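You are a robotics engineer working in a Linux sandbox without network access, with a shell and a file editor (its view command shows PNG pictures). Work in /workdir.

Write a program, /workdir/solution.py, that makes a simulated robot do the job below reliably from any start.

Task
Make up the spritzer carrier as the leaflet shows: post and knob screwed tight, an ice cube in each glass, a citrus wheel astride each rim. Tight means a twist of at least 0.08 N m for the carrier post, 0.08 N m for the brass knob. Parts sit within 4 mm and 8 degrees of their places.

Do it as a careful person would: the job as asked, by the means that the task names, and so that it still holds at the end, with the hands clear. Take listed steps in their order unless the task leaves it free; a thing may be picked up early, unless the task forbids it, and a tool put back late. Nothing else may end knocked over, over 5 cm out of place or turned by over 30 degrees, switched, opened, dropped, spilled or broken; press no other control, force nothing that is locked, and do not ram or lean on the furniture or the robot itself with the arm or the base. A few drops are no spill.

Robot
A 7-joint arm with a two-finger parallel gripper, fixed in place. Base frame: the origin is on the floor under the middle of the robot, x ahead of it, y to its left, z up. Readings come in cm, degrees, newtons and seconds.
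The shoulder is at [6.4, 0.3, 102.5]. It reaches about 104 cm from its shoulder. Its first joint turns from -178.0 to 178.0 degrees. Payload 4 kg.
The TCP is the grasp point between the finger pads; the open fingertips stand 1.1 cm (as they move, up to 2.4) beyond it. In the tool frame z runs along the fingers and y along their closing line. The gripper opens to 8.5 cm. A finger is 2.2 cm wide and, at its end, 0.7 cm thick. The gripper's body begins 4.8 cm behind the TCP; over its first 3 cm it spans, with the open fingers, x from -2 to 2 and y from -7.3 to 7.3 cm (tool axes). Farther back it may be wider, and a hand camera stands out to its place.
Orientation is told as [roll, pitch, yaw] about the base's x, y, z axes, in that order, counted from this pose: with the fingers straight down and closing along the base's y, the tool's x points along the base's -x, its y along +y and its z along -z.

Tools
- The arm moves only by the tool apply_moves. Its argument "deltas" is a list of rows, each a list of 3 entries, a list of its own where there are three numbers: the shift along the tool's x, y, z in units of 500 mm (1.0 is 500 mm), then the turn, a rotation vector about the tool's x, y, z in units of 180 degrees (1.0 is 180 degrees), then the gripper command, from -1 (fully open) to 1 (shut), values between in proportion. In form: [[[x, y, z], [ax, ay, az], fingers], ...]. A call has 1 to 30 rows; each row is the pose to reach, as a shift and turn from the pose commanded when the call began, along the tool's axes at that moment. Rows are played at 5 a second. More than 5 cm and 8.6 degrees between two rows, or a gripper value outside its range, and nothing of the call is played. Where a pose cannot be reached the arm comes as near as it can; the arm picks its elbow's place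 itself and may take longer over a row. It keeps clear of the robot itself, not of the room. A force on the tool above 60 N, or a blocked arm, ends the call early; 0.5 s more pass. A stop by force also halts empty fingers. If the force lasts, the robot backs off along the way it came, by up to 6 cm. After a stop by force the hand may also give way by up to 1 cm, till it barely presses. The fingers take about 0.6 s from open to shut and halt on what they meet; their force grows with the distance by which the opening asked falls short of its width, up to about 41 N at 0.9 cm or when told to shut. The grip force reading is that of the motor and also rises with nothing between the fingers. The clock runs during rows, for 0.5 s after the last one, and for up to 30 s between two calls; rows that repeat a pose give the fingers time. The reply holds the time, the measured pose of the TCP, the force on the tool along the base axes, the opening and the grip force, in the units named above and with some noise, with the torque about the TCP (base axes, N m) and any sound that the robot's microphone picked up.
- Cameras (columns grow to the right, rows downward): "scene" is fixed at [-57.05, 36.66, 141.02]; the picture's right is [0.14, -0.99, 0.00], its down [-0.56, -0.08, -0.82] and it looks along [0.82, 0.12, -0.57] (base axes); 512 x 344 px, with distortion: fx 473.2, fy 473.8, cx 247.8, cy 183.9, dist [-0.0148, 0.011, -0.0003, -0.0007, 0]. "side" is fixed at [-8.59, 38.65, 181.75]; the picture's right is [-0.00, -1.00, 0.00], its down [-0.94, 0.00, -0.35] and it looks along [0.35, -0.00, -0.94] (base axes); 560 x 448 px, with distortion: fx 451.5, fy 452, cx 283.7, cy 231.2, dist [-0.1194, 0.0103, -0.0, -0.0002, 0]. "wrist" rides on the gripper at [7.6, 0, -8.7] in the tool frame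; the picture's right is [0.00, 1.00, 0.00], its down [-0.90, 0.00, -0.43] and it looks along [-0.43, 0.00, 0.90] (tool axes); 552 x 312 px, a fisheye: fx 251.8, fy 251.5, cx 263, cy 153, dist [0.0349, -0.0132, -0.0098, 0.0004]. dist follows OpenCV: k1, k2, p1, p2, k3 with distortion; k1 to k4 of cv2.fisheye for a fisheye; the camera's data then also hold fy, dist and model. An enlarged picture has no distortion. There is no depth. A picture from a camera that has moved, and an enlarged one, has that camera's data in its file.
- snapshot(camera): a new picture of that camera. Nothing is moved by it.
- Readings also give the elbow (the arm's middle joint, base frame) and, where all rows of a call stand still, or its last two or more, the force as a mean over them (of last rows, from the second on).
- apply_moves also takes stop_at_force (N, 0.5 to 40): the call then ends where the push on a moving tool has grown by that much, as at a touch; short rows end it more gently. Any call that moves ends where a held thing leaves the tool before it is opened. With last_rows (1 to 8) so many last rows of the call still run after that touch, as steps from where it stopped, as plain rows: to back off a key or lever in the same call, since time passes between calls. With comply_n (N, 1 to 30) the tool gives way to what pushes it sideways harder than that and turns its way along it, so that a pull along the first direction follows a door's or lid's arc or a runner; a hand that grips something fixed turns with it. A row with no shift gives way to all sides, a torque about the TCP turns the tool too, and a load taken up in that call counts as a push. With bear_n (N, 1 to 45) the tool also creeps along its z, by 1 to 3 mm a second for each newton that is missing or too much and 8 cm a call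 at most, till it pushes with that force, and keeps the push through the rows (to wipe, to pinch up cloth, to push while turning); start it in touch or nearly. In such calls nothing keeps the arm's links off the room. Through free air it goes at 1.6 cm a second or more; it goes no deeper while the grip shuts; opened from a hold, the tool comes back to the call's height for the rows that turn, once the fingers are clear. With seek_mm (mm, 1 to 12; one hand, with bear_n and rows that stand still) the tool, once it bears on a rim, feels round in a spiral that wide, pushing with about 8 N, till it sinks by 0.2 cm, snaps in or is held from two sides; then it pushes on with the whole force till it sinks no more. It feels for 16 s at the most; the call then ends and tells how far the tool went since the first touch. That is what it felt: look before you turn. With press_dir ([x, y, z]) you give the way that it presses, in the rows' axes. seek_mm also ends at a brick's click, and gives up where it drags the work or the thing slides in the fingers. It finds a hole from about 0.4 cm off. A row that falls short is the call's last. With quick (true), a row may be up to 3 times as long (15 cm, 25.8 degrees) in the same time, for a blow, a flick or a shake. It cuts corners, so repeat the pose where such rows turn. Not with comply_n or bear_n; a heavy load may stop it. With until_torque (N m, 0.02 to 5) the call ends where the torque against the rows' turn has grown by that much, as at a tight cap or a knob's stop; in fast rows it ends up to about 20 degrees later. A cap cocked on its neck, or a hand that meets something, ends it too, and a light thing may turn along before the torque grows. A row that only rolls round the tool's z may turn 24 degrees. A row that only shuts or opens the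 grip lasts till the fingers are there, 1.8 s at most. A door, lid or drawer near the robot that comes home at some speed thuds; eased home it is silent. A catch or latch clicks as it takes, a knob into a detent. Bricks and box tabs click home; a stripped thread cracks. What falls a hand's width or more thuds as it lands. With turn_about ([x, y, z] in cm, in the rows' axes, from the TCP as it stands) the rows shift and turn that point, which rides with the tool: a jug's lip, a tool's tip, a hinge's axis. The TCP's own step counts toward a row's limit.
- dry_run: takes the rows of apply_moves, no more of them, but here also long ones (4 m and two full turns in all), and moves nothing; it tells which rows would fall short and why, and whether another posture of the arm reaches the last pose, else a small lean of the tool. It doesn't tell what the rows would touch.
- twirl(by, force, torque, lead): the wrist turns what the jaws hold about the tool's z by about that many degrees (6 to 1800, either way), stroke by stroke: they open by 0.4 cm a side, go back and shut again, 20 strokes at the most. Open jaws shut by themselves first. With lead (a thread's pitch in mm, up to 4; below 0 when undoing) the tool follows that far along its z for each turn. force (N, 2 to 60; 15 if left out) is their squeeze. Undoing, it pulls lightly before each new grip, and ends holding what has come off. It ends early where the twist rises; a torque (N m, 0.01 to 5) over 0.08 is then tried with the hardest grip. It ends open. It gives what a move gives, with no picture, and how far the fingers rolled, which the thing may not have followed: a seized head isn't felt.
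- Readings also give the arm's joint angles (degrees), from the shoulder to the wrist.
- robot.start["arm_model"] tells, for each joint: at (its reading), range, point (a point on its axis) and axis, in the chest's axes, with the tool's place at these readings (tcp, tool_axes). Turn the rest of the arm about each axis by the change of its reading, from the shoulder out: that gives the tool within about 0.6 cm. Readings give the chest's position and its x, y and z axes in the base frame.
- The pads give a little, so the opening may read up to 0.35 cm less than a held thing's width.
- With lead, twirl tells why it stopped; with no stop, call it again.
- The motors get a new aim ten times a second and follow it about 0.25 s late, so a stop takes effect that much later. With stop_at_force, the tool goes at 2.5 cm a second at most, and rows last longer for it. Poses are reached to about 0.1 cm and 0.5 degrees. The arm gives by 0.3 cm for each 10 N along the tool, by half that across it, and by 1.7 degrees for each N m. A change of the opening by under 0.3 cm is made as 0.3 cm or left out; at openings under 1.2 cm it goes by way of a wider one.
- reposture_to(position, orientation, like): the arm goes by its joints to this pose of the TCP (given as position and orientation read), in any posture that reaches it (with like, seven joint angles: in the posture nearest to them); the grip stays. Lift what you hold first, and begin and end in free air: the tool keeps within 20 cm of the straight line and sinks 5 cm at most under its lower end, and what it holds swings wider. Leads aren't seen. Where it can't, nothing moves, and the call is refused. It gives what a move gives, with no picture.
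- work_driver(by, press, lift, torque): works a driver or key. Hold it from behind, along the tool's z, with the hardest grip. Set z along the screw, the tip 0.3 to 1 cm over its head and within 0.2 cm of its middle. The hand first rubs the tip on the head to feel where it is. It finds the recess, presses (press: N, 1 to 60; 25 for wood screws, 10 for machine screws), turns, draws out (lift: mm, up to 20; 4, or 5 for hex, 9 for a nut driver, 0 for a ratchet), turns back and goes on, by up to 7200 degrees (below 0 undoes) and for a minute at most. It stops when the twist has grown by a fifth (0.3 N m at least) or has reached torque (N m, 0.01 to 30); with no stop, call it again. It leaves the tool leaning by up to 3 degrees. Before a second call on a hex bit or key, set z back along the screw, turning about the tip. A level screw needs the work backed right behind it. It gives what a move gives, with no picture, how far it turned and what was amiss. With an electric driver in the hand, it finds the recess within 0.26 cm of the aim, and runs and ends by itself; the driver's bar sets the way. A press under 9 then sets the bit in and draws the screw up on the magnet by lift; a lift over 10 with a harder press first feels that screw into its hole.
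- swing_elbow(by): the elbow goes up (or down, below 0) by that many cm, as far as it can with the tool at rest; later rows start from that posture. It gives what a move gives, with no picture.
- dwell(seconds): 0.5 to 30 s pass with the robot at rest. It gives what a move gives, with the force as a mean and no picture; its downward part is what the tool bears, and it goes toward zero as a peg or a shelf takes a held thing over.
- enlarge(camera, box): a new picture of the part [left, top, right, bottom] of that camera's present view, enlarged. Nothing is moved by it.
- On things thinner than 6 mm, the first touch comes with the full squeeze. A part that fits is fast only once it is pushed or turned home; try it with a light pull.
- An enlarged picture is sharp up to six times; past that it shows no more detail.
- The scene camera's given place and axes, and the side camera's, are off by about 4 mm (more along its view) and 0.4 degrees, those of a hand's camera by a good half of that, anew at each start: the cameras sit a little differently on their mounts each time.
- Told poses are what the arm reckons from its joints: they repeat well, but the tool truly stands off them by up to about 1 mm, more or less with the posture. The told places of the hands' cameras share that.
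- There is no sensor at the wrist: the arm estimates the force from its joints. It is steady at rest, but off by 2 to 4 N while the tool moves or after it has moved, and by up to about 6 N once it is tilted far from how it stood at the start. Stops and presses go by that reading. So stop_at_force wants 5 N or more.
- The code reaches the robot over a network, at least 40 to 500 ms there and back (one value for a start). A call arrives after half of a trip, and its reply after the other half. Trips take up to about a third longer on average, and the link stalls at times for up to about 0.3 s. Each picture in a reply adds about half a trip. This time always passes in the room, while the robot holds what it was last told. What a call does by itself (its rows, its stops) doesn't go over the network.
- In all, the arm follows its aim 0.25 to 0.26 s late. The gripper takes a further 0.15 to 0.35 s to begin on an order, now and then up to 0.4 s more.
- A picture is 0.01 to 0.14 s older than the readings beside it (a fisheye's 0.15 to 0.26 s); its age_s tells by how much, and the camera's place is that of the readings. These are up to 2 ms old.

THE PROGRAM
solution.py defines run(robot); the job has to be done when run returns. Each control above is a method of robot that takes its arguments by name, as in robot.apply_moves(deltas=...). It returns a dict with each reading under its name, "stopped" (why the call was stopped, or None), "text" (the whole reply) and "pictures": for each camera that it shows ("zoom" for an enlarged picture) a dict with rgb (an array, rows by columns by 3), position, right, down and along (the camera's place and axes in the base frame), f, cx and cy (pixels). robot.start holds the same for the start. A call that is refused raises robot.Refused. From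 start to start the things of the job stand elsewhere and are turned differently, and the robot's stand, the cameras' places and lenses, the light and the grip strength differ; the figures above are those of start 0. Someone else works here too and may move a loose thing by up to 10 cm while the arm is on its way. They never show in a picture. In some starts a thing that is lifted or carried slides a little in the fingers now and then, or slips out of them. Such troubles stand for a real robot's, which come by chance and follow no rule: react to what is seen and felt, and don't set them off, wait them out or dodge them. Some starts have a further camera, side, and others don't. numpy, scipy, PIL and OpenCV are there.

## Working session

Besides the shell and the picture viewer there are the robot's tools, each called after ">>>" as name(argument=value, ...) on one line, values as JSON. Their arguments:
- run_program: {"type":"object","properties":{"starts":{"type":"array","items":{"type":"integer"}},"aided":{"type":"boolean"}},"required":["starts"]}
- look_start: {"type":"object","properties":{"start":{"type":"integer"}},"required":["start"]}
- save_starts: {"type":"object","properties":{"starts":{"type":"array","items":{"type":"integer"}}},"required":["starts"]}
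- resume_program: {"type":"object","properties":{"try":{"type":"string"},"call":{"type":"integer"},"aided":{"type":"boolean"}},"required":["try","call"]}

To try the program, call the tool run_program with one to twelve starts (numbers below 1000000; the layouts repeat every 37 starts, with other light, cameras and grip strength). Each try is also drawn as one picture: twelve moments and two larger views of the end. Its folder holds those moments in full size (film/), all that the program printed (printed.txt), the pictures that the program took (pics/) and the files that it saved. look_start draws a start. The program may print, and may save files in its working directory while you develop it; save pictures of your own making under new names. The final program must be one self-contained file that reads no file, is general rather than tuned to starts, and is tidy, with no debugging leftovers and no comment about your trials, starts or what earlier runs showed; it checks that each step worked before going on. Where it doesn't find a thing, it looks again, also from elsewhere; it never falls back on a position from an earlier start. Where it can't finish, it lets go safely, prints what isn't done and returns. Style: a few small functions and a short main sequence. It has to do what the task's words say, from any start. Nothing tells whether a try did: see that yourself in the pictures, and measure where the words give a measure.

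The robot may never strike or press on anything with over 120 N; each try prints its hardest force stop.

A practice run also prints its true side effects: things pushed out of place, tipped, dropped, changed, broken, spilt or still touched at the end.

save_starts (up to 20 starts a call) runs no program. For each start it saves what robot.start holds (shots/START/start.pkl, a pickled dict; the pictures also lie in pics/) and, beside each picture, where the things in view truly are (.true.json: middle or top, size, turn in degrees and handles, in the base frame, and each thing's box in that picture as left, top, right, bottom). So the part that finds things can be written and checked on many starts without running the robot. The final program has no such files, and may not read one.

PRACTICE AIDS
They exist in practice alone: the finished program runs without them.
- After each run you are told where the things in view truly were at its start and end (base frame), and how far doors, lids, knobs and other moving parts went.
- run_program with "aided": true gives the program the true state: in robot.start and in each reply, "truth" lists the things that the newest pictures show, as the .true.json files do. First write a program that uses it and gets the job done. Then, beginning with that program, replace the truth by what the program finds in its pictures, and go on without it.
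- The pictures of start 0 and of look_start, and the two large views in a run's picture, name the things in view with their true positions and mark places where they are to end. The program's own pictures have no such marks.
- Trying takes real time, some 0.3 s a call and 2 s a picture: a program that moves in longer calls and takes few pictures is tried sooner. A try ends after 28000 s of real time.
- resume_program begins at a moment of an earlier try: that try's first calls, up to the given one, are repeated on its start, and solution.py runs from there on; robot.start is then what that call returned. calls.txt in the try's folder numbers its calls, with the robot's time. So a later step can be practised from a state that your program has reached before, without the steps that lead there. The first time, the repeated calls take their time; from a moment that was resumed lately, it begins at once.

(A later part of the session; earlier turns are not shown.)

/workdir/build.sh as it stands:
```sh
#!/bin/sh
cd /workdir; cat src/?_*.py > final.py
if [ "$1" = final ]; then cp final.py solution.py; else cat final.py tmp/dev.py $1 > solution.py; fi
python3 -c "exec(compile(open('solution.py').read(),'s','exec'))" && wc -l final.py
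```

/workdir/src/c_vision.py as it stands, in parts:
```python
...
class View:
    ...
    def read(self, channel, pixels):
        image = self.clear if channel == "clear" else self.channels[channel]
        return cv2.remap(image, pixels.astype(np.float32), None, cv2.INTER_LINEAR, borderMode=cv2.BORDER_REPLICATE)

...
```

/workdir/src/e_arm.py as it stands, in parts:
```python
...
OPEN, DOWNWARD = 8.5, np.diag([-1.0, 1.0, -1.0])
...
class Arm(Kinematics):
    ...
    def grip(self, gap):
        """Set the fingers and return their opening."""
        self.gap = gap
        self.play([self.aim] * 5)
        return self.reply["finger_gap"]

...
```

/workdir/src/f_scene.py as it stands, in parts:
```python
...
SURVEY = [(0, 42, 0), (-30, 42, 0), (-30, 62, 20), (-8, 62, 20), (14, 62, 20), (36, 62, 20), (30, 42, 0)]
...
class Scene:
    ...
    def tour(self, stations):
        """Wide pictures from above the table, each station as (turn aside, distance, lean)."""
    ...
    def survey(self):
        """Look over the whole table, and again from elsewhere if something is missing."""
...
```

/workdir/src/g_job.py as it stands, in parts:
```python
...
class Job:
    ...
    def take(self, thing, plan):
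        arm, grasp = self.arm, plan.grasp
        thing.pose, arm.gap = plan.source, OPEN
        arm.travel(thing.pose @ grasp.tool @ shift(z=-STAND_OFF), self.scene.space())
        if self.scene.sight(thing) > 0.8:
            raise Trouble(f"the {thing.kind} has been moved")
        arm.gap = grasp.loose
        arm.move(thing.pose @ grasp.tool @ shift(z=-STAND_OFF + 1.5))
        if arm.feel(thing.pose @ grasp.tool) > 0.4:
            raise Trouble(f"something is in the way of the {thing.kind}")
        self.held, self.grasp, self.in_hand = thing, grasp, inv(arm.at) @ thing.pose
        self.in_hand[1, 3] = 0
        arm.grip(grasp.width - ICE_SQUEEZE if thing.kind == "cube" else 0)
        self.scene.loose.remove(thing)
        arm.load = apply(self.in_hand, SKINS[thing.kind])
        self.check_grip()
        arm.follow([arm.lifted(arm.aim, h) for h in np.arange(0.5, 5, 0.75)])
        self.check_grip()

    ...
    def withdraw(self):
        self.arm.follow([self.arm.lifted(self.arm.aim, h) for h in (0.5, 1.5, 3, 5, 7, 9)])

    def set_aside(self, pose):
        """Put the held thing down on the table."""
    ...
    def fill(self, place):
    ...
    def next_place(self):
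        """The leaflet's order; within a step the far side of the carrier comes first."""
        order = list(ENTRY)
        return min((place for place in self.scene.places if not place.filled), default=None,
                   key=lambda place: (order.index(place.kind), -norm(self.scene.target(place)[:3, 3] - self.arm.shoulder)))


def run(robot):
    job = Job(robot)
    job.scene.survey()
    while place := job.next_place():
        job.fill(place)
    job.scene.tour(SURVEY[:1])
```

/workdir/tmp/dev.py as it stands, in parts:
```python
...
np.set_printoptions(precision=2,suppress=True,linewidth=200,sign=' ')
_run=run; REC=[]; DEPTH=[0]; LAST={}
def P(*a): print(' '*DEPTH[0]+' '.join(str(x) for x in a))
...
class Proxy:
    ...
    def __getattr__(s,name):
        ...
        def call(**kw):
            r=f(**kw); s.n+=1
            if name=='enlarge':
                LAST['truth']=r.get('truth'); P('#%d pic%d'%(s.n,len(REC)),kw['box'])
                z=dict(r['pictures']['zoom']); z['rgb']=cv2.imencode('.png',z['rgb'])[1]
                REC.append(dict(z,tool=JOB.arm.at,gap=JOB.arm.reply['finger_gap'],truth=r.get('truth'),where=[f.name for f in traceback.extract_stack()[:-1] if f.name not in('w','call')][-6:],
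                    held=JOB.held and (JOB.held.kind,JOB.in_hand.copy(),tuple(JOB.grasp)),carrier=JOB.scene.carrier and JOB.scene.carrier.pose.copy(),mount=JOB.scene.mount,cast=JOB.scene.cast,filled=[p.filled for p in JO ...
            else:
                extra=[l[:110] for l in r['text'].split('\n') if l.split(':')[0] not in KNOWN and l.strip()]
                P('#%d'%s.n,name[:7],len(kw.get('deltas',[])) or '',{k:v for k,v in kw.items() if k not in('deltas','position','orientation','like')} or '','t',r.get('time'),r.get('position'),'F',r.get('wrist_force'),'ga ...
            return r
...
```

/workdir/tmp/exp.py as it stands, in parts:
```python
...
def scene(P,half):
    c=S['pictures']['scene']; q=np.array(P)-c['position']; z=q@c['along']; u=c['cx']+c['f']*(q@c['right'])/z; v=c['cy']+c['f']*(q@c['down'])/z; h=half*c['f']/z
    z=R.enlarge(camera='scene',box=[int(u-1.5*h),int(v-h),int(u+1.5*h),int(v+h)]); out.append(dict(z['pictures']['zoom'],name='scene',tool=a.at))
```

View /workdir/runs/012_start0/film.png

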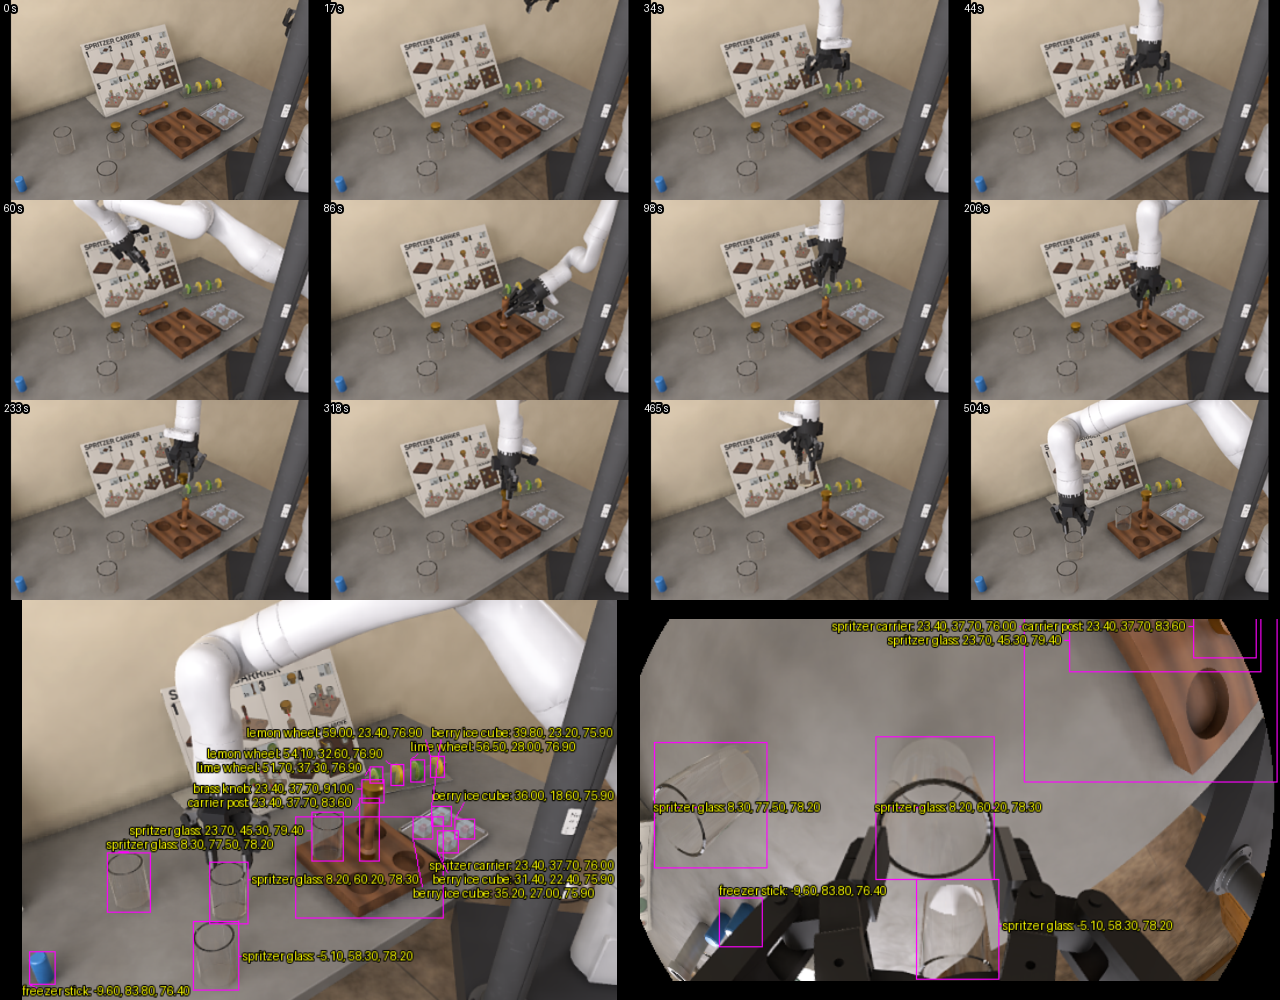

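```bash
cd /workdir && python3 - <<'E'
import re
s=open('src/g_job.py').read()
s=s[:s.index('def run(robot):')].rstrip()+'''

    def holding(self):
        return bool(self.held) and self.arm.reply["finger_gap"] > 0.4 and self.arm.reply["grasp_force"] > 3

    def recover(self):
        """Get clear after a trouble, putting down what is still held."""
        arm = self.arm
        if self.holding():
            self.withdraw()
            self.set_aside(self.source)
        else:
            self.held, arm.load = None, None
            arm.gap = max(arm.reply["finger_gap"], 0.0)
            self.withdraw()
        arm.grip(OPEN)


def run(robot):
    job = Job(robot)
    for _ in range(8):
        try:
            job.scene.survey()
            while place := job.next_place():
                job.fill(place)
            break
        except (Trouble, robot.Refused) as trouble:
            print(trouble)
            job.recover()
    job.scene.tour(SURVEY[:1])
'''
s=s.replace("        thing.pose, arm.gap = plan.source, OPEN\n","        thing.pose, arm.gap = plan.source, OPEN\n        self.source = plan.source\n")
open('src/g_job.py','w').write(s)
d=open('tmp/dev.py').read()
d=d.replace("'t',r.get('time'),","'t',r.get('time'),'r%d'%(time.time()-T0),").replace("_run=run;","T0=time.time(); _run=run;")
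d=d.replace("'q',[round(q) for q in r.get('joint angles',[])],extra or '')","'q'+','.join('%d'%q for q in r.get('joint angles',[])),extra or '')")
open('tmp/dev.py','w').write(d)
E
./build.sh
```

```text
1094 final.py
```

>>> run_program(starts=[0,3], aided=true)

```text
start 0: the program ran to its end; ended at 740 s after 215 calls; force stops 0; side effects: none; picture: runs/013_start0/film.png
truly, at the start (base frame, cm): spritzer carrier middle [23.4, 37.8, 76.0], turned -133.0 degrees; spritzer glass middle [-5.1, 58.3, 78.2], turned -19.0 degrees; berry ice cube middle [31.4, 22.4, 75.9], turned -46.0 degrees; lime wheel middle [51.7, 37.3, 76.9], turned 28.0 degrees; spritzer glass middle [8.3, 77.5, 78.2], turned -112.0 degrees; berry ice cube middle [36.0, 18.6, 75.9], turned -42.0 degrees; lemon wheel middle [54.1, 32.6, 76.9], turned 28.0 degrees; spritzer glass middle [15.5, 52.7, 78.2], turned 99.0 degrees; berry ice cube middle [35.2, 27.0, 75.9], turned -38.0 degrees; lime wheel middle [56.5, 28.0, 76.9], turned 28.0 degrees; spritzer glass middle [8.4, 59.4, 78.2], turned -35.0 degrees; berry ice cube middle [39.8, 23.2, 75.9], turned -34.0 degrees; lemon wheel middle [59.0, 23.4, 76.9], turned 28.0 degrees; carrier post middle [35.7, 51.1, 75.4], turned 129.0 degrees; brass knob middle [21.5, 63.2, 75.6], turned -137.0 degrees; ice dish middle [35.6, 22.8, 74.6], turned -40.0 degrees
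truly, at the end (base frame, cm): spritzer carrier middle [23.4, 37.8, 76.0], turned -137.0 degrees; spritzer glass middle [15.9, 38.1, 79.4], turned 118.0 degrees; berry ice cube middle [31.4, 22.4, 75.9], turned -46.0 degrees; lime wheel middle [51.7, 37.3, 76.9], turned 28.0 degrees; spritzer glass middle [20.1, 70.6, 76.9], turned -95.0 degrees; berry ice cube middle [36.0, 18.6, 75.9], turned -42.0 degrees; lemon wheel middle [54.1, 32.6, 76.9], turned 28.0 degrees; spritzer glass middle [23.6, 45.3, 79.4], turned 144.0 degrees; berry ice cube middle [35.2, 27.0, 75.9], turned -38.0 degrees; lime wheel middle [56.5, 28.0, 76.9], turned 28.0 degrees; spritzer glass middle [31.0, 37.6, 79.4], turned 98.0 degrees; berry ice cube middle [39.8, 23.2, 75.9], turned -34.0 degrees; lemon wheel middle [59.0, 23.4, 76.9], turned 28.0 degrees; carrier post middle [23.4, 37.8, 83.6], turned -66.0 degrees; brass knob middle [23.4, 37.8, 91.0], turned 25.0 degrees
5 filled 260 s Refused: -1.004705882352941 is not a number from -1 to 1 ['TROUBLE in take stopped in row 6: the held thing left the tool; the commanded pose is now ', 'TROUBLE in sight_carrier the carrier is no longer where it was', 'TROUBLE in line_up stopped in row 9: the held thing left the tool; the commanded pose is n', 'TROUBLE in fill the glass is out of reach']

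start 3: the program ran to its end; ended at 1007 s after 371 calls; force stops 0; side effects: none; picture: runs/013_start3/film.png
truly, at the start (base frame, cm): spritzer carrier middle [33.1, 41.0, 76.0], turned 151.0 degrees; spritzer glass middle [26.1, 19.4, 78.2], turned -109.0 degrees; berry ice cube middle [43.2, 10.3, 75.9], turned -36.0 degrees; lime wheel middle [54.4, 32.3, 76.9], turned 30.0 degrees; spritzer glass middle [6.8, 64.8, 78.2], turned -173.0 degrees; berry ice cube middle [48.4, 7.3, 75.9], turned -32.0 degrees; lemon wheel middle [57.0, 27.8, 76.9], turned 30.0 degrees; spritzer glass middle [7.0, 45.9, 78.2], turned -67.0 degrees; berry ice cube middle [46.2, 15.5, 75.9], turned -28.0 degrees; lime wheel middle [59.6, 23.3, 76.9], turned 30.0 degrees; spritzer glass middle [15.8, 53.9, 78.2], turned -123.0 degrees; berry ice cube middle [51.4, 12.5, 75.9], turned -24.0 degrees; lemon wheel middle [62.2, 18.8, 76.9], turned 30.0 degrees; carrier post middle [15.2, 34.0, 75.4], turned -57.0 degrees; brass knob middle [25.4, 65.4, 75.6], turned 143.0 degrees; ice dish middle [47.3, 11.4, 74.6], turned -30.0 degrees
truly, at the end (base frame, cm): spritzer carrier middle [33.1, 41.0, 76.0], turned 145.0 degrees; spritzer glass middle [19.6, 25.9, 78.2], turned -103.0 degrees; berry ice cube middle [43.2, 10.3, 75.9], turned -36.0 degrees; lime wheel middle [54.4, 32.3, 76.9], turned 30.0 degrees; spritzer glass middle [25.6, 39.8, 79.4], turned -114.0 degrees; berry ice cube middle [48.4, 7.3, 75.9], turned -32.0 degrees; lemon wheel middle [57.0, 27.8, 76.9], turned 30.0 degrees; spritzer glass middle [40.7, 42.3, 79.4], turned -12.0 degrees; berry ice cube middle [46.2, 15.5, 75.9], turned -28.0 degrees; lime wheel middle [59.6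, 23.3, 76.9], turned 30.0 degrees; spritzer glass middle [32.0, 48.5, 79.4], turned -159.0 degrees; berry ice cube middle [51.4, 12.5, 75.9], turned -24.0 degrees; lemon wheel middle [62.2, 18.8, 76.9], turned 30.0 degrees; carrier post middle [33.1, 41.0, 83.6], turned -45.0 degrees; brass knob middle [33.1, 41.0, 91.0], turned -129.0 degrees; ice dish middle [47.3, 11.4, 74.6], turned -30.0 degrees
5 filled 385 s  ['TROUBLE in take stopped in row 7: the held thing left the tool; the commanded pose is now ', 'TROUBLE in sight_carrier the carrier is no longer where it was', 'TROUBLE in sight_carrier the carrier is no longer where it was', 'TROUBLE in sight_carrier the carrier is no longer where it was', 'TROUBLE in take the glass is not in the fingers', 'TROUBLE in sight_carrier the carrier is no longer where it was', 'TROUBLE in sight_carrier the carrier is no longer where it was', 'TROUBLE in sight_carrier the carrier is no longer where it was']
```

```bash
cd /workdir; grep -v '^ *#' runs/013_start0/log.txt | sed -n '/==== glass/,$p' | cut -c1-220; grep -B3 -A3 'left the tool' runs/013_start0/log.txt | grep '#' | cut -c1-200
```

```text
fill ==== glass (23.28 45.35 75.20|45.4 t0.0)
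 take glass (15.56 52.58 74.00|0.0 t0.0) cost 0.5 (7.1, 1.4, 5.8, 7.6, 0, 0.0)
  search ['glass'] 16,53:0.93
  -> sight [ 15.52  52.6   78.25] TRUE [15.5, 52.7, 78.2] y99.0 t0 z[74.0, 82.5]
 put 
  line_up 
   -> fit (23.46 37.72 74.00|43.1 t0.0) q0.88 moved [ 0.13 -0.01  0.    0.    0.   -2.28]
   -> sight_carrier TRUE [23.4, 37.8, 76.0] y-137.0 t0 z[74.0, 78.0]
   -> fit (23.37 45.42 79.57|45.3 t3.0) q0.49 moved [ 0.1   0.09  0.28  0.02  2.98 -0.  ]
   -> measure_held [ 23.52  45.57  83.82] vs plan [ 0.54  0.01 -0.36  0.02 -2.88  0.2 ] TRUE [23.3, 45.4, 82.7] y146.0 t0 z[78.4, 86.9]
  -> lower 1.34
  line_up 
   -> fit (23.48 37.71 74.00|43.1 t0.0) q0.92 moved [ 0.02 -0.    0.    0.    0.   -0.01]
   -> sight_carrier TRUE [23.4, 37.8, 76.0] y-137.0 t0 z[74.0, 78.0]
   -> fit (23.62 45.25 78.13|43.0 t2.3) q0.97 moved [-0.03 -0.04 -1.09  0.01 -2.48 -0.  ]
   -> measure_held [ 23.51  45.12  82.38] vs plan [ 0.11  0.02  0.71  0.03 -0.4   0.2 ] TRUE [23.4, 45.1, 82.4] y144.0 t2 z[78.0, 86.7]
  -> lower 0.11
fill ==== glass (31.10 37.46 75.20|43.1 t0.0)
 take glass (8.50 59.28 74.00|0.0 t0.0) cost 0.5 (7.1, 1.4, 5.8, 7.6, 0, 0.0)
  search ['glass'] 8,59:0.92
  -> sight [  8.45  59.3   78.25] TRUE [8.4, 59.4, 78.2] y-35.0 t0 z[74.0, 82.5]
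 put 
  line_up 
   -> fit (23.44 37.70 74.00|43.0 t0.0) q0.67 moved [-0.03 -0.01  0.    0.    0.   -0.13]
   -> sight_carrier TRUE [23.4, 37.8, 76.0] y-137.0 t0 z[74.0, 78.0]
   -> fit (31.17 37.37 79.24|133.2 t0.2) q0.95 moved [ 0.1  -0.07 -0.03  0.01  0.05 -0.  ]
   -> measure_held [ 31.17  37.38  83.49] vs plan [-0.08  0.04  0.03  0.11  0.05  0.1 ] TRUE [31.2, 37.4, 83.5] y99.0 t0 z[79.3, 87.8]
  -> lower 0.02
fill ==== glass (15.83 37.97 75.20|43.0 t0.0)
 take glass (-4.99 58.17 74.00|0.0 t0.0) cost 0.5 (7.1, 1.4, 5.8, 7.6, 0, 0.0)
  search ['glass'] -5,58:0.94
  -> sight [-5.03 58.18 78.25] TRUE [-5.1, 58.3, 78.2] y-19.0 t0 z[74.0, 82.5]
  TROUBLE in take stopped in row 6: the held thing left the tool; the commanded pose is now the measured one
stopped in row 6: the held thing left the tool; the commanded pose is now the measured one
recover 
survey 
 search ['carrier'] 24,38:0.73 16,46:0.27 28,33:0.21
 search ['post'] 85,22:0.34 23,50:0.26 57,21:0.16 61,23:0.14 45,63:0.14 60,23:0.14 65,66:0.11 65,67:0.10
 search ['glass'] -5,58:0.97 8,77:0.95 59,81:0.30 62,77:0.28 64,69:0.26 58,78:0.23 62,72:0.23 59,71:0.20
 search ['cube'] 40,23:0.94 31,22:0.93 35,27:0.92 36,19:0.87 64,54:0.21 46,92:0.17 63,78:0.14 -4,25:0.13
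 search ['wheel'] 59,23:0.88 52,37:0.77 54,33:0.73 56,28:0.65 85,21:0.38 61,24:0.34 57,22:0.33 65,65:0.32
 search ['knob'] 65,65:0.31 56,63:0.30 57,27:0.28 52,37:0.19 55,32:0.16 60,22:0.14 23,37:0.12
-> survey mount [ 0.28 -0.06  0.01 -0.44  0.01 -0.06] carrier (23.51 37.71 74.00|43.0 t0.0) glass(-4.98 58.08 74.00|0.0 t0.0) glass(8.35 77.38 74.00|0.0 t0.0) cube(39.87 23.15 74.50|56.5 t0.0) cube(31.43 22.38 74.50|44.2
fill ==== glass (15.89 37.99 75.20|43.0 t0.0)
 take glass (-4.98 58.08 74.00|0.0 t0.0) cost 0.5 (7.1, 1.4, 5.8, 7.6, 0, 0.0)
  search ['glass'] -5,58:0.96
  -> sight [-5.04 58.08 78.25] TRUE [-5.1, 58.2, 78.2] y-15.0 t0 z[74.0, 82.5]
 put 
  line_up 
   -> fit (23.48 37.69 74.00|43.0 t0.0) q0.55 moved [-0.03 -0.03  0.    0.    0.    0.04]
   -> sight_carrier TRUE [23.4, 37.8, 76.0] y-137.0 t0 z[74.0, 78.0]
   -> fit (15.96 38.01 79.22|133.4 t0.2) q0.94 moved [ 0.08 -0.05 -0.09 -0.05  0.03  0.  ]
   -> measure_held [ 15.95  38.01  83.47] vs plan [-0.11  0.06  0.12  0.25  0.07 -0.1 ] TRUE [15.9, 38.1, 83.5] y119.0 t1 z[79.2, 87.8]
  -> lower 0.02
fill ==== glass (23.22 30.07 75.20|43.0 t0.0)
 take glass (8.35 77.38 74.00|0.0 t0.0) cost 2.3 (7.1, 1.4, 5.8, 7.6, 10, 0.8333333333333334)
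  search ['glass'] 8,77:0.72
  -> sight [  8.28  77.46  78.25] TRUE [8.3, 77.5, 78.2] y-112.0 t0 z[74.0, 82.5]
 put 
  line_up 
   -> fit (23.63 37.51 74.00|43.1 t0.0) q0.26 moved [ 0.15 -0.17  0.    0.    0.    0.07]
   TROUBLE in sight_carrier the carrier is no longer where it was
the carrier is no longer where it was
recover 
 set_aside 
  -> fit (8.37 76.60 77.96|90.0 t0.0) q0.93 moved [ 0.04 -0.02 -0.1  -0.01  0.01 -0.  ]
  -> measure_held [  8.37  76.6   82.21] vs plan [ 0.01  0.02  0.15 -0.12  0.19  0.1 ] TRUE [8.4, 76.6, 82.3] y-112.0 t0 z[78.0, 86.5]
survey 
 search ['carrier'] 24,38:0.61 28,33:0.22 16,32:0.19
 search ['post'] 85,22:0.34 23,50:0.25 61,23:0.16 24,37:0.16 24,39:0.16 60,23:0.15 67,65:0.15 45,63:0.14
 search ['glass'] 8,77:0.95 59,81:0.31 52,76:0.27 64,69:0.26 65,63:0.23 58,78:0.23 51,82:0.22 62,72:0.22
 search ['cube'] 40,23:0.94 31,22:0.93 35,27:0.91 36,19:0.89 44,62:0.20 64,54:0.19 66,81:0.17 -13,19:0.11
 search ['wheel'] 59,23:0.91 52,37:0.78 54,33:0.69 56,28:0.66 61,24:0.39 86,21:0.35 57,33:0.26 54,27:0.25
 search ['knob'] 65,65:0.31 56,63:0.30 57,27:0.27 52,37:0.25 55,32:0.21 23,38:0.14 60,22:0.12
-> survey mount [ 0.28 -0.06  0.01 -0.44  0.01 -0.06] carrier (23.50 37.71 74.00|43.0 t0.0) glass(8.34 77.35 74.00|0.0 t0.0) cube(39.87 23.15 74.50|56.5 t0.0) cube(31.43 22.36 74.50|44.2 t0.0) cube(35.26 26.99 74.50|51.6
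fill ==== glass (23.23 30.09 75.20|43.0 t0.0)
 take glass (8.34 77.35 74.00|0.0 t0.0) cost 2.2 (7.1, 1.4, 5.8, 7.6, 10, 0.8333333333333334)
  search ['glass'] 8,77:0.73
  -> sight [  8.31  77.42  78.25] TRUE [8.3, 77.5, 78.2] y-112.0 t0 z[74.0, 82.5]
 put 
  line_up 
   TROUBLE in line_up stopped in row 9: the held thing left the tool; the commanded pose is now the measured one
stopped in row 9: the held thing left the tool; the commanded pose is now the measured one
recover 
survey 
 search ['carrier'] 24,38:0.61 28,33:0.21 16,32:0.19
 search ['post'] 85,22:0.33 23,50:0.25 61,23:0.18 24,37:0.17 57,21:0.16 60,23:0.13 64,66:0.11 67,66:0.09
 search ['glass'] 59,81:0.32 61,77:0.31 58,78:0.28 65,63:0.25 64,69:0.24 54,77:0.24 62,72:0.22 51,83:0.22
 search ['cube'] 40,23:0.95 31,22:0.92 35,27:0.91 36,19:0.86 30,24:0.37 64,55:0.25 44,62:0.22 60,-2:0.13
 search ['wheel'] 59,23:0.91 52,37:0.76 54,33:0.74 56,28:0.68 61,24:0.37 85,21:0.35 65,65:0.33 57,22:0.31
 search ['knob'] 65,65:0.35 57,27:0.30 56,63:0.30 52,37:0.24 55,32:0.20 60,22:0.12 23,37:0.11
-> survey mount [ 0.28 -0.06  0.01 -0.44  0.01 -0.06] carrier (23.51 37.71 74.00|43.0 t0.0) glass(58.91 81.18 74.00|0.0 t0.0) cube(39.87 23.14 74.50|56.1 t0.0) cube(31.44 22.36 74.50|43.8 t0.0) cube(35.25 26.99 74.50|51.
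fill ==== glass (23.24 30.09 75.20|43.0 t0.0)
 TROUBLE in fill the glass is out of reach
the glass is out of reach
recover 
Traceback (most recent call last):
  File "solution.py", line 1089, in run
    job.fill(place)
    ~~~~~~~~^^^^^^^
  File "solution.py", line 1123, in w
    try: r=f(*a,**k)
           ~^^^^^^^^
  File "solution.py", line 1053, in fill
    plan, thing = self.choose(place)
                  ~~~~~~~~~~~^^^^^^^
  File "solution.py", line 909, in choose
    raise Trouble(f"the {place.name} is out of reach")
<run_path>.Trouble: the glass is out of reach

During handling of the above exception, another exception occurred:

Traceback (most recent call last):
  File "solution.py", line 1157, in run
    try: _run(Proxy(robot))
         ~~~~^^^^^^^^^^^^^^
  File "solution.py", line 1093, in run
    job.recover()
    ~~~~~~~~~~~^^
  File "solution.py", line 1123, in w
    try: r=f(*a,**k)
           ~^^^^^^^^
  File "solution.py", line 1079, in recover
    self.withdraw()
    ~~~~~~~~~~~~~^^
  File "solution.py", line 961, in withdraw
    self.arm.follow([self.arm.lifted(self.arm.aim, h) for h in (0.5, 1.5, 3, 5, 7, 9)])
    ~~~~~~~~~~~~~~~^^^^^^^^^^^^^^^^^^^^^^^^^^^^^^^^^^^^^^^^^^^^^^^^^^^^^^^^^^^^^^^^^^^^
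  File "solution.py", line 638, in follow
    stopped = self.play(poses + poses[-1:])
  File "solution.py", line 627, in play
    self.note(self.robot.apply_moves(deltas=rows, **options), part[-1])
              ~~~~~~~~~~~~~~~~~~~~~~^^^^^^^^^^^^^^^^^^^^^^^^
  File "solution.py", line 1107, in call
    r=f(**kw); s.n+=1
Refused: -1.004705882352941 is not a number from -1 to 1
real 260.49882197380066
  #118 apply_m 2  t 537.6 r176 [-5.08, 58.14, 89.0] F [0.3, 0.0, 1.5] gap 7.63 0.1 q111,46,22,67,-17,69,-89 
  #119 apply_m 15 {'stop_at_force': 6} t 541.4 r176 [-5.04, 58.15, 81.57] F [-0.6, 1.4, 1.2] gap 7.63 0.1 q109,51,17,71,-15,59,-90 
  #120 apply_m 5  t 543.6 r177 [-5.04, 58.18, 81.62] F [-0.5, 1.4, 1.1] gap 5.76 40.7 q109,51,17,71,-15,59,-90 
  #121 apply_m 7  t 545.6 r178 [-5.03, 58.1, 85.64] F [-0.8, 0.5, 0.4] gap 0.0 15.4 q109,48,18,69,-14,64,-90 ['stopped in row 6: the held thing left the tool; the commanded pose is now the measured on
 #122 apply_m 7  t 547.8 r179 [-5.01, 58.12, 94.66] F [-1.2, 1.0, -1.1] gap 0.0 33.0 q109,43,18,61,-13,76,-92 
 #123 apply_m 5  t 550.4 r179 [-4.99, 58.13, 94.66] F [-1.1, 1.1, -1.1] gap 8.52 0.1 q109,43,18,61,-13,76,-92 
  #195 apply_m 7  t 705.2 r245 [8.32, 76.48, 85.93] F [-0.8, 0.4, -1.6] gap 5.8 40.9 q87,70,-5,19,4,80,1 
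   #196 apply_m 20  t 708.2 r246 [12.42, 67.91, 104.34] F [-1.6, 0.6, -0.4] gap 0.0 32.6 q82,50,-7,29,4,91,9 ['heard: thud', 'stopped in row 9: the held thing left the tool; the commanded pose is now 
 #197 apply_m 7  t 710.4 r247 [12.03, 64.18, 113.43] F [-1.0, 0.5, -0.1] gap 0.0 33.0 q82,47,-7,18,4,104,10 
 #198 apply_m 5  t 712.8 r248 [12.03, 64.2, 113.38] F [-1.1, 0.7, -0.3] gap 8.52 0.0 q82,47,-7,18,4,105,10 
```

View /workdir/runs/013_start0/film.png

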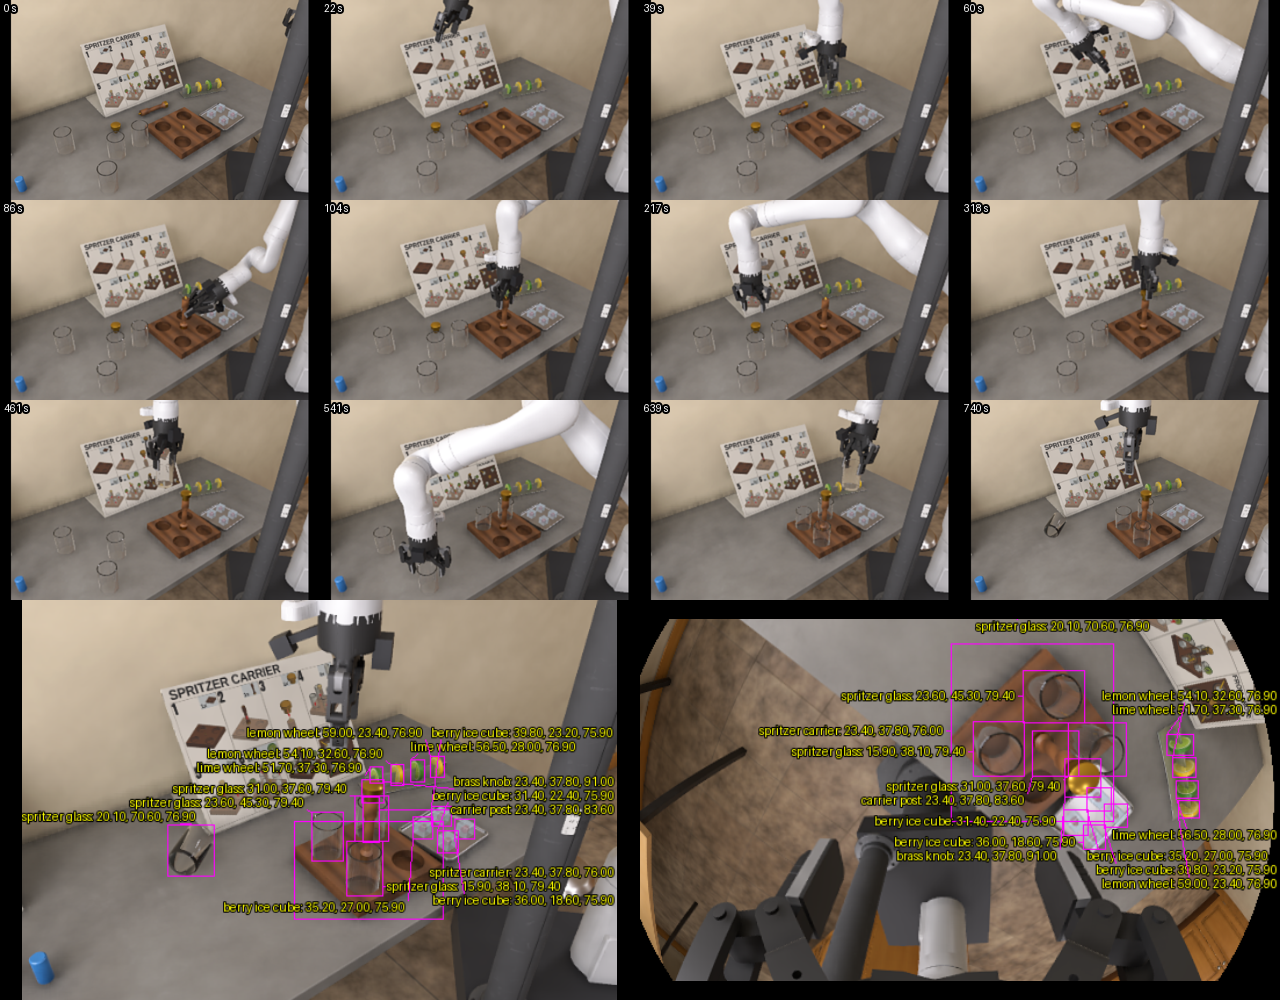

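```bash
cd /workdir && grep -v '^ *search' runs/013_start3/log.txt | awk '/^ *#/ && !/stopped|heard/ {next} {print}' | cut -c1-200 | head -120
```

```text
survey 
 -> fit (46.56 51.93 74.00|-45.5 t0.0) q0.53 moved [-0.02  0.01  0.    0.    0.    0.  ]
 -> fit (38.77 59.87 74.00|-45.7 t0.0) q0.38 moved [ 1.38 -1.48  0.    0.    0.   -0.85]
 -> fit (54.01 70.03 74.00|-51.6 t0.0) q0.22 moved [-1.29 -0.8   0.    0.    0.   -4.66]
 -> fit (74.93 51.14 74.00|-41.5 t0.0) q0.12 moved [ 0.35 -0.03  0.    0.    0.   -0.88]
 -> fit (42.30 37.04 74.00|-48.0 t0.0) q0.09 moved [-0.3  -0.49  0.    0.    0.   -1.57]
 -> fit (64.19 60.21 74.00|-38.9 t0.0) q0.17 moved [-0.63  0.21  0.    0.    0.    3.41]
 -> fit (33.14 40.96 74.00|61.4 t0.0) q0.99 moved [ 0.08 -0.18  0.    0.    0.    0.06]
-> survey mount [ 0.2  -0.02  0.17 -0.1   0.01 -0.19] carrier (33.14 40.96 74.00|151.4 t0.0) post(11.53 39.64 75.50|-57.0 t91.0) glass(7.03 45.80 74.00|0.0 t0.0) glass(6.72 64.72 74.00|0.0 t0.0) glass
fill ==== post (33.14 40.96 76.80|151.4 t0.0)
 take post (11.53 39.64 75.50|-57.0 t91.0) cost 3.5 (6.5, 0.5, 1.76, 2.8600000000000003, -70, 0)
  -> sight [ 15.4   33.79  75.43] TRUE [15.2, 34.0, 75.4] y-57.0 t91 z[73.8, 77.0]
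 put 
  line_up 
   -> fit (33.09 40.97 74.00|151.3 t0.0) q0.90 moved [-0.05  0.01  0.    0.    0.   -0.07]
   -> sight_carrier TRUE [33.1, 41.0, 76.0] y151.0 t0 z[74.0, 78.0]
   -> fit (32.89 41.20 80.43|-48.8 t0.5) q0.77 moved [-0.17  0.18 -0.04 -0.02  0.5  -0.  ]
   -> measure_held [ 32.94  41.15  87.45] vs plan [-0.05  0.02  0.2  -0.05 -0.62 -0.19] TRUE [33.1, 41.0, 87.2] y-39.0 t0 z[80.4, 94.0]
   -> fit (33.10 40.99 74.00|151.3 t0.0) q0.70 moved [ 0.01  0.02  0.    0.    0.   -0.  ]
  #45 apply_m 9 {'stop_at_force': 6} t 83.3 r31 [34.49, 39.46, 85.17] F [0.6, 1.4, 0.6] gap 1.76 24.2 q30,60,16,93,-70,91,-20 ['stopped in row 7: the force on the tool changed by as much as was asked;
  #46 apply_m 6 {'stop_at_force': 6} t 85.4 r32 [34.36, 39.57, 84.37] F [0.6, 1.0, 0.4] gap 1.76 24.9 q30,61,15,93,-70,91,-20 ['stopped in row 6: the force on the tool changed by as much as was asked;
  #47 apply_m 2 {'stop_at_force': 6} t 86.7 r33 [34.36, 39.57, 84.37] F [0.6, 1.1, -0.4] gap 1.76 25.0 q30,61,15,93,-70,91,-21 ['stopped in row 2: the force on the tool changed by as much as was asked
  -> lower 0.39
  screw_post 
   tighten 
    #55 twirl  {'by': 720, 'force': 30, 'torque': 0.2, 'lead': 1.25} t 196.5 r64 [33.23, 41.0, 88.62] F [-1.3, 1.0, 0.6] gap 3.92 0.0 q58,33,2,91,-1,55,-32 ['fingers rolled: 339.0', 'strokes: 5', 'sto
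fill ==== knob (33.10 40.99 89.30|151.3 t0.0)
 take knob (25.28 65.42 74.00|0.0 t0.0) cost 0.2 (2.2, 0.9, 3.74, 5.6, 0, 0.0)
  -> sight [ 25.39  65.31  76.04] TRUE [25.4, 65.4, 75.6] y143.0 t0 z[74.0, 77.3]
 put 
  line_up 
   -> fit (33.20 40.99 74.00|150.6 t0.0) q0.95 moved [ 0.1   0.    0.    0.    0.   -0.74]
   -> sight_carrier TRUE [33.2, 41.0, 76.0] y151.0 t0 z[74.0, 78.0]
   -> fit (33.11 41.07 92.56|91.5 t0.1) q0.77 moved [ 0.02  0.01 -0.3  -0.   -0.11  0.  ]
   -> measure_held [ 33.11  41.07  94.6 ] vs plan [ 0.    0.02  0.24 -0.1   0.21  0.1 ] TRUE [33.1, 41.1, 94.2] y-123.0 t1 z[92.5, 95.9]
   -> fit (33.19 40.98 74.00|150.6 t0.0) q0.50 moved [-0.01 -0.01  0.    0.    0.   -0.  ]
  -> lower 0.85
  start_thread 
  tighten 
   #74 twirl  {'by': 720, 'force': 30, 'torque': 0.2, 'lead': 1.25} t 411.3 r130 [33.15, 41.0, 93.37] F [0.0, 0.0, 0.2] gap 5.59 0.1 q69,30,21,88,-14,63,-81 ['fingers rolled: 536.0', 'strokes: 5', 'st
fill ==== glass (40.53 43.03 75.20|150.6 t0.0)
 take glass (7.03 45.80 74.00|0.0 t0.0) cost 0.5 (7.1, 1.4, 5.8, 7.6, 0, 0.0)
  -> sight [  6.96  45.84  78.25] TRUE [7.0, 45.9, 78.2] y-67.0 t0 z[74.0, 82.5]
 put 
  line_up 
   -> fit (33.15 40.98 74.00|144.7 t0.0) q0.97 moved [-0.04  0.    0.    0.    0.   -5.87]
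   -> sight_carrier TRUE [33.1, 41.0, 76.0] y145.0 t0 z[74.0, 78.0]
   -> fit (40.60 42.94 79.31|60.6 t0.2) q0.95 moved [ 0.01 -0.04  0.02  0.02 -0.   -0.  ]
   -> measure_held [ 40.61  42.95  83.56] vs plan [ 0.02  0.01 -0.   -0.18  0.1  -0.1 ] TRUE [40.6, 43.0, 83.5] y-6.0 t0 z[79.3, 87.8]
  -> lower 0.02
fill ==== glass (31.86 48.49 75.20|144.7 t0.0)
 take glass (15.79 53.80 74.00|0.0 t0.0) cost 0.5 (7.1, 1.4, 5.8, 7.6, 0, 0.0)
  -> sight [ 15.71  53.83  78.25] TRUE [15.8, 53.9, 78.2] y-123.0 t0 z[74.0, 82.5]
 put 
  line_up 
   -> fit (33.09 41.00 74.00|144.7 t0.0) q0.67 moved [-0.06  0.02  0.    0.    0.    0.03]
   -> sight_carrier TRUE [33.1, 41.0, 76.0] y145.0 t0 z[74.0, 78.0]
   -> fit (31.83 48.45 79.27|-35.3 t0.1) q0.95 moved [-0.03  0.    0.02  0.    0.14  0.  ]
   -> measure_held [ 31.83  48.46  83.52] vs plan [ 0.    0.    0.   -0.1  -0.14 -0.1 ] TRUE [31.9, 48.4, 83.5] y-159.0 t0 z[79.3, 87.8]
  -> lower 0.04
fill ==== glass (25.57 39.71 75.20|144.7 t0.0)
 take glass (6.72 64.72 74.00|0.0 t0.0) cost 0.5 (7.1, 1.4, 5.8, 7.6, 0, 0.0)
  -> sight [  6.78  64.73  78.25] TRUE [6.8, 64.8, 78.2] y-173.0 t0 z[74.0, 82.5]
  #113 apply_m 7  t 487.9 r162 [6.79, 64.73, 85.94] F [-0.5, 0.2, -0.5] gap 4.72 0.0 q94,55,14,52,-12,72,-82 ['stopped in row 7: the held thing left the tool; the commanded pose is now the measured on
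  TROUBLE in take stopped in row 7: the held thing left the tool; the commanded pose is now the measured one
stopped in row 7: the held thing left the tool; the commanded pose is now the measured one
recover 
survey 
-> survey mount [ 0.2  -0.02  0.17 -0.1   0.01 -0.19] carrier (33.11 41.00 74.00|144.7 t0.0) glass(6.63 65.22 74.00|0.0 t0.0) glass(26.11 19.28 74.00|0.0 t0.0) cube(51.37 12.47 74.50|-20.8 t0.0) cube(
fill ==== glass (25.59 39.72 75.20|144.7 t0.0)
 take glass (6.63 65.22 74.00|0.0 t0.0) cost 0.5 (7.1, 1.4, 5.8, 7.6, 0, 0.0)
  -> sight [  6.68  65.25  78.25] TRUE [6.7, 65.3, 78.2] y-169.0 t0 z[74.0, 82.5]
 put 
  line_up 
   -> fit (33.12 40.99 74.00|144.9 t0.0) q0.42 moved [ 0.01 -0.01  0.    0.    0.    0.17]
   -> sight_carrier TRUE [33.1, 41.0, 76.0] y145.0 t0 z[74.0, 78.0]
   -> fit (25.55 39.71 79.30|54.6 t0.5) q0.82 moved [ 0.   -0.04 -0.01 -0.01 -0.37  0.  ]
   -> measure_held [ 25.54  39.67  83.55] vs plan [-0.05  0.04 -0.05  0.09  0.27  0.1 ] TRUE [25.6, 39.7, 83.5] y-114.0 t0 z[79.3, 87.8]
  #144 apply_m 12 {'stop_at_force': 6} t 541.5 r188 [25.62, 39.75, 82.81] F [0.1, 1.5, 1.0] gap 5.69 25.0 q62,34,-2,104,1,41,-10 ['stopped in row 12: the force on the tool changed by as much as was as
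  -> lower 0.02
fill ==== glass (34.43 33.48 75.20|144.9 t0.0)
 take glass (26.11 19.28 74.00|0.0 t0.0) cost 1.4 (7.1, 1.4, 5.8, 7.6, 5, 0.4166666666666667)
  -> sight [ 26.09  19.34  78.25] TRUE [26.1, 19.4, 78.2] y-109.0 t0 z[74.0, 82.5]
 put 
  line_up 
   -> fit (33.08 40.98 74.00|145.9 t0.0) q0.25 moved [-0.04 -0.01  0.    0.    0.    1.02]
   TROUBLE in sight_carrier the carrier is no longer where it was
the carrier is no longer where it was
recover 
 set_aside 
  -> fit (26.16 19.24 77.96|-90.1 t0.1) q0.90 moved [-0.01  0.04 -0.08 -0.   -0.01 -0.  ]
  -> measure_held [ 26.16  19.23  82.21] vs plan [-0.08  0.04  0.04  0.2  -0.09 -0.  ] TRUE [26.2, 19.2, 82.3] y-109.0 t0 z[78.0, 86.5]
survey 
-> survey mount [ 0.2  -0.02  0.17 -0.1   0.01 -0.19] carrier (33.13 40.98 74.00|144.7 t0.0) glass(26.18 19.10 74.00|0.0 t0.0) cube(51.39 12.48 74.50|67.1 t0.0) cube(46.19 15.46 74.50|63.4 t0.0) cube(
fill ==== glass (34.41 33.46 75.20|144.7 t0.0)
 take glass (26.18 19.10 74.00|0.0 t0.0) cost 1.4 (7.1, 1.4, 5.8, 7.6, 5, 0.4166666666666667)
  -> sight [ 26.15  19.23  78.25] TRUE [26.2, 19.2, 78.2] y-109.0 t0 z[74.0, 82.5]
 put 
  line_up 
   -> fit (33.01 40.90 74.00|144.4 t0.0) q0.27 moved [-0.12 -0.08  0.    0.    0.   -0.35]
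   TROUBLE in sight_carrier the carrier is no longer where it was
the carrier is no longer where it was
recover 
 set_aside 
  -> fit (26.11 19.06 78.01|-89.7 t0.3) q0.91 moved [-0.06  0.03 -0.02  0.01  0.09 -0.  ]
  -> measure_held [ 26.12  19.05  82.26] vs plan [-0.01  0.04 -0.05 -0.2  -0.19  0.2 ] TRUE [26.2, 19.0, 82.3] y-108.0 t0 z[78.0, 86.5]
  #198 apply_m 14 {'stop_at_force': 6} t 662.9 r243 [26.22, 19.12, 81.6] F [-0.6, 0.3, 1.7] gap 5.8 24.6 q62,23,19,132,-8,28,-125 ['stopped in row 14: the force on the tool changed by as much as was a
survey 
-> survey mount [ 0.2  -0.02  0.17 -0.1   0.01 -0.19] carrier (33.14 41.00 74.00|144.7 t0.0) glass(26.22 18.98 74.00|0.0 t0.0) cube(51.38 12.48 74.50|67.0 t0.0) cube(48.37 7.27 74.50|56.3 t0.0) cube(4
fill ==== glass (34.42 33.48 75.20|144.7 t0.0)
 take glass (26.22 18.98 74.00|0.0 t0.0) cost 1.4 (7.1, 1.4, 5.8, 7.6, 5, 0.4166666666666667)
  -> sight [ 26.19  19.09  78.25] TRUE [26.2, 19.1, 78.2] y-109.0 t0 z[74.0, 82.5]
 put 
  line_up 
   -> fit (33.18 40.84 74.00|145.7 t0.0) q0.27 moved [ 0.04 -0.16  0.    0.    0.    1.08]
   TROUBLE in sight_carrier the carrier is no longer where it was
the carrier is no longer where it was
recover 
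 set_aside 
  -> fit (26.21 18.90 77.94|-89.9 t0.0) q0.90 moved [-0.05 -0.   -0.09  0.01 -0.2  -0.  ]
```

```bash
cd /workdir && cat > tmp/rec.py <<'E'
import pickle,sys,cv2,numpy as np
sys.path.insert(0,'/workdir')
def load(run):
    R=pickle.load(open('/workdir/runs/%s/rec.pkl'%run,'rb'))
    for r in R: r['rgb']=cv2.imdecode(r['rgb'],1)
    return R
def sheet(ims,out,nc=3,size=420):
    t=[]
    for im in ims:
        s=size/max(im.shape[:2]); im=cv2.resize(im,None,fx=s,fy=s,interpolation=cv2.INTER_AREA); c=np.zeros((size,size,3),np.uint8); c[:im.shape[0],:im.shape[1]]=im; t.append(c)
    while len(t)%nc: t.append(np.zeros_like(t[0]))
    cv2.imwrite(out,np.vstack([np.hstack(t[i:i+nc]) for i in range(0,len(t),nc)])[...,::-1])
if __name__=='__main__':
    R=load(sys.argv[1])
    if len(sys.argv)==2:
        print(' '.join('%d:%s'%(i,r['where'][-3]+('/'+r['held'][0] if r['held'] else '')) for i,r in enumerate(R) if 'tour' not in r['where']))
    else:
        ii=[int(a) for a in sys.argv[2].split(',')]
        sheet([R[i]['rgb'] for i in ii],'/workdir/tmp/a.png',int(sys.argv[3]) if len(sys.argv)>3 else 3,int(sys.argv[4]) if len(sys.argv)>4 else 420)
E
python3 tmp/rec.py 013_start3; grep -B12 -A3 'not in the fingers' runs/013_start3/log.txt | cut -c1-200 | head -30
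```

```text
7:calibrate 8:calibrate 9:calibrate 10:calibrate 11:sight 12:sight_carrier/post 13:line_up/post 14:sight 15:sight_carrier/knob 16:line_up/knob 17:sight 18:sight_carrier/glass 19:look_at_held/glass 20:sight 21:sight_carrier/glass 22:look_at_held/glass 23:sight 31:sight 32:sight_carrier/glass 33:look_at_held/glass 34:sight 35:sight_carrier/glass 36:look_at_held/glass 44:sight 45:sight_carrier/glass 46:look_at_held/glass 54:sight 55:sight_carrier/glass 56:look_at_held/glass 64:sight 72:sight 73:sight_carrier/glass 74:look_at_held/glass 82:sight 83:sight_carrier/glass 84:look_at_held/glass 92:sight 93:sight_carrier/glass 94:look_at_held/glass
 search ['knob'] 54,33:0.27 65,65:0.25 57,27:0.25 60,23:0.20 57,62:0.19 68,53:0.18 62,19:0.17 30,45:0.14
-> survey mount [ 0.2  -0.02  0.17 -0.1   0.01 -0.19] carrier (33.14 41.01 74.00|144.7 t0.0) glass(26.27 18.84 74.00|0.0 t0.0) cube(51.38 12.48 74.50|67.3 t0.0) cube(48.37 7.27 74.50|56.8 t0.0) cube(4
fill ==== glass (34.42 33.49 75.20|144.7 t0.0)
 take glass (26.27 18.84 74.00|0.0 t0.0) cost 1.4 (7.1, 1.4, 5.8, 7.6, 5, 0.4166666666666667)
  #256 apply_m 25  t 781.7 r293 [26.33, 19.63, 96.75] F [-1.2, 0.9, 1.2] gap 8.52 0.0 q63,4,17,118,2,61,-137 
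  #257 apply_m 4  t 783.0 r294 [26.36, 19.69, 90.59] F [-0.6, 1.0, 1.6] gap 8.52 0.0 q66,11,22,124,0,48,-133 
  #258 pic64 [194, 57, 333, 196]
  search ['glass'] 26,19:0.80
  -> sight [ 26.21  18.95  78.25] TRUE [26.3, 18.9, 78.2] y-105.0 t0 z[74.0, 82.5]
  #259 apply_m 2  t 784.1 r294 [26.19, 19.64, 89.12] F [-0.2, 0.3, 2.0] gap 7.6 0.1 q66,13,21,126,-1,45,-133 
  #260 apply_m 16 {'stop_at_force': 6} t 787.8 r295 [26.22, 19.04, 81.62] F [-0.2, 0.8, 2.2] gap 7.6 0.1 q61,23,18,132,-7,28,-126 
  #261 apply_m 5  t 790.2 r296 [26.22, 19.04, 81.62] F [-0.2, 0.8, 2.1] gap 0.0 18.2 q61,23,18,132,-7,28,-126 
  TROUBLE in take the glass is not in the fingers
the glass is not in the fingers
recover 
 #262 apply_m 7  t 792.1 r296 [26.26, 18.98, 90.61] F [-0.7, 0.3, 0.8] gap 0.0 18.9 q66,10,22,125,0,48,-133 
 #263 apply_m 5  t 794.5 r297 [26.26, 18.98, 90.61] F [-0.5, 0.0, 0.7] gap 8.47 0.0 q66,10,22,125,0,48,-133 
```

```bash
cd /workdir && python3 tmp/rec.py 013_start3 12,13,15,16,18,19,21,32,35 3 400; grep -A12 '#261' runs/013_start3/log.txt | cut -c1-150 | head -3;  grep 'search .*glass' runs/013_start3/log.txt | cut -c1-60 | tail -12
```

```text
  #261 apply_m 5  t 790.2 r296 [26.22, 19.04, 81.62] F [-0.2, 0.8, 2.1] gap 0.0 18.2 q61,23,18,132,-7,28,-126 
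  TROUBLE in take the glass is not in the fingers
the glass is not in the fingers
 search ['glass'] 26,19:0.84 32,49:0.50 58,79:0.38 59,76:0.3
  search ['glass'] 26,19:0.79
 search ['glass'] 26,19:0.84 32,49:0.48 58,79:0.39 57,76:0.2
  search ['glass'] 26,19:0.80
 search ['glass'] 26,19:0.83 32,49:0.48 58,79:0.34 59,76:0.3
  search ['glass'] 26,19:0.80
 search ['glass'] 20,26:0.88 32,49:0.48 58,79:0.35 59,76:0.2
  search ['glass'] 20,26:0.84
 search ['glass'] 20,26:0.86 32,49:0.47 58,79:0.37 59,76:0.2
  search ['glass'] 20,26:0.84
 search ['glass'] 20,26:0.88 32,49:0.48 58,79:0.34 54,82:0.2
  search ['glass'] 20,26:0.87
```

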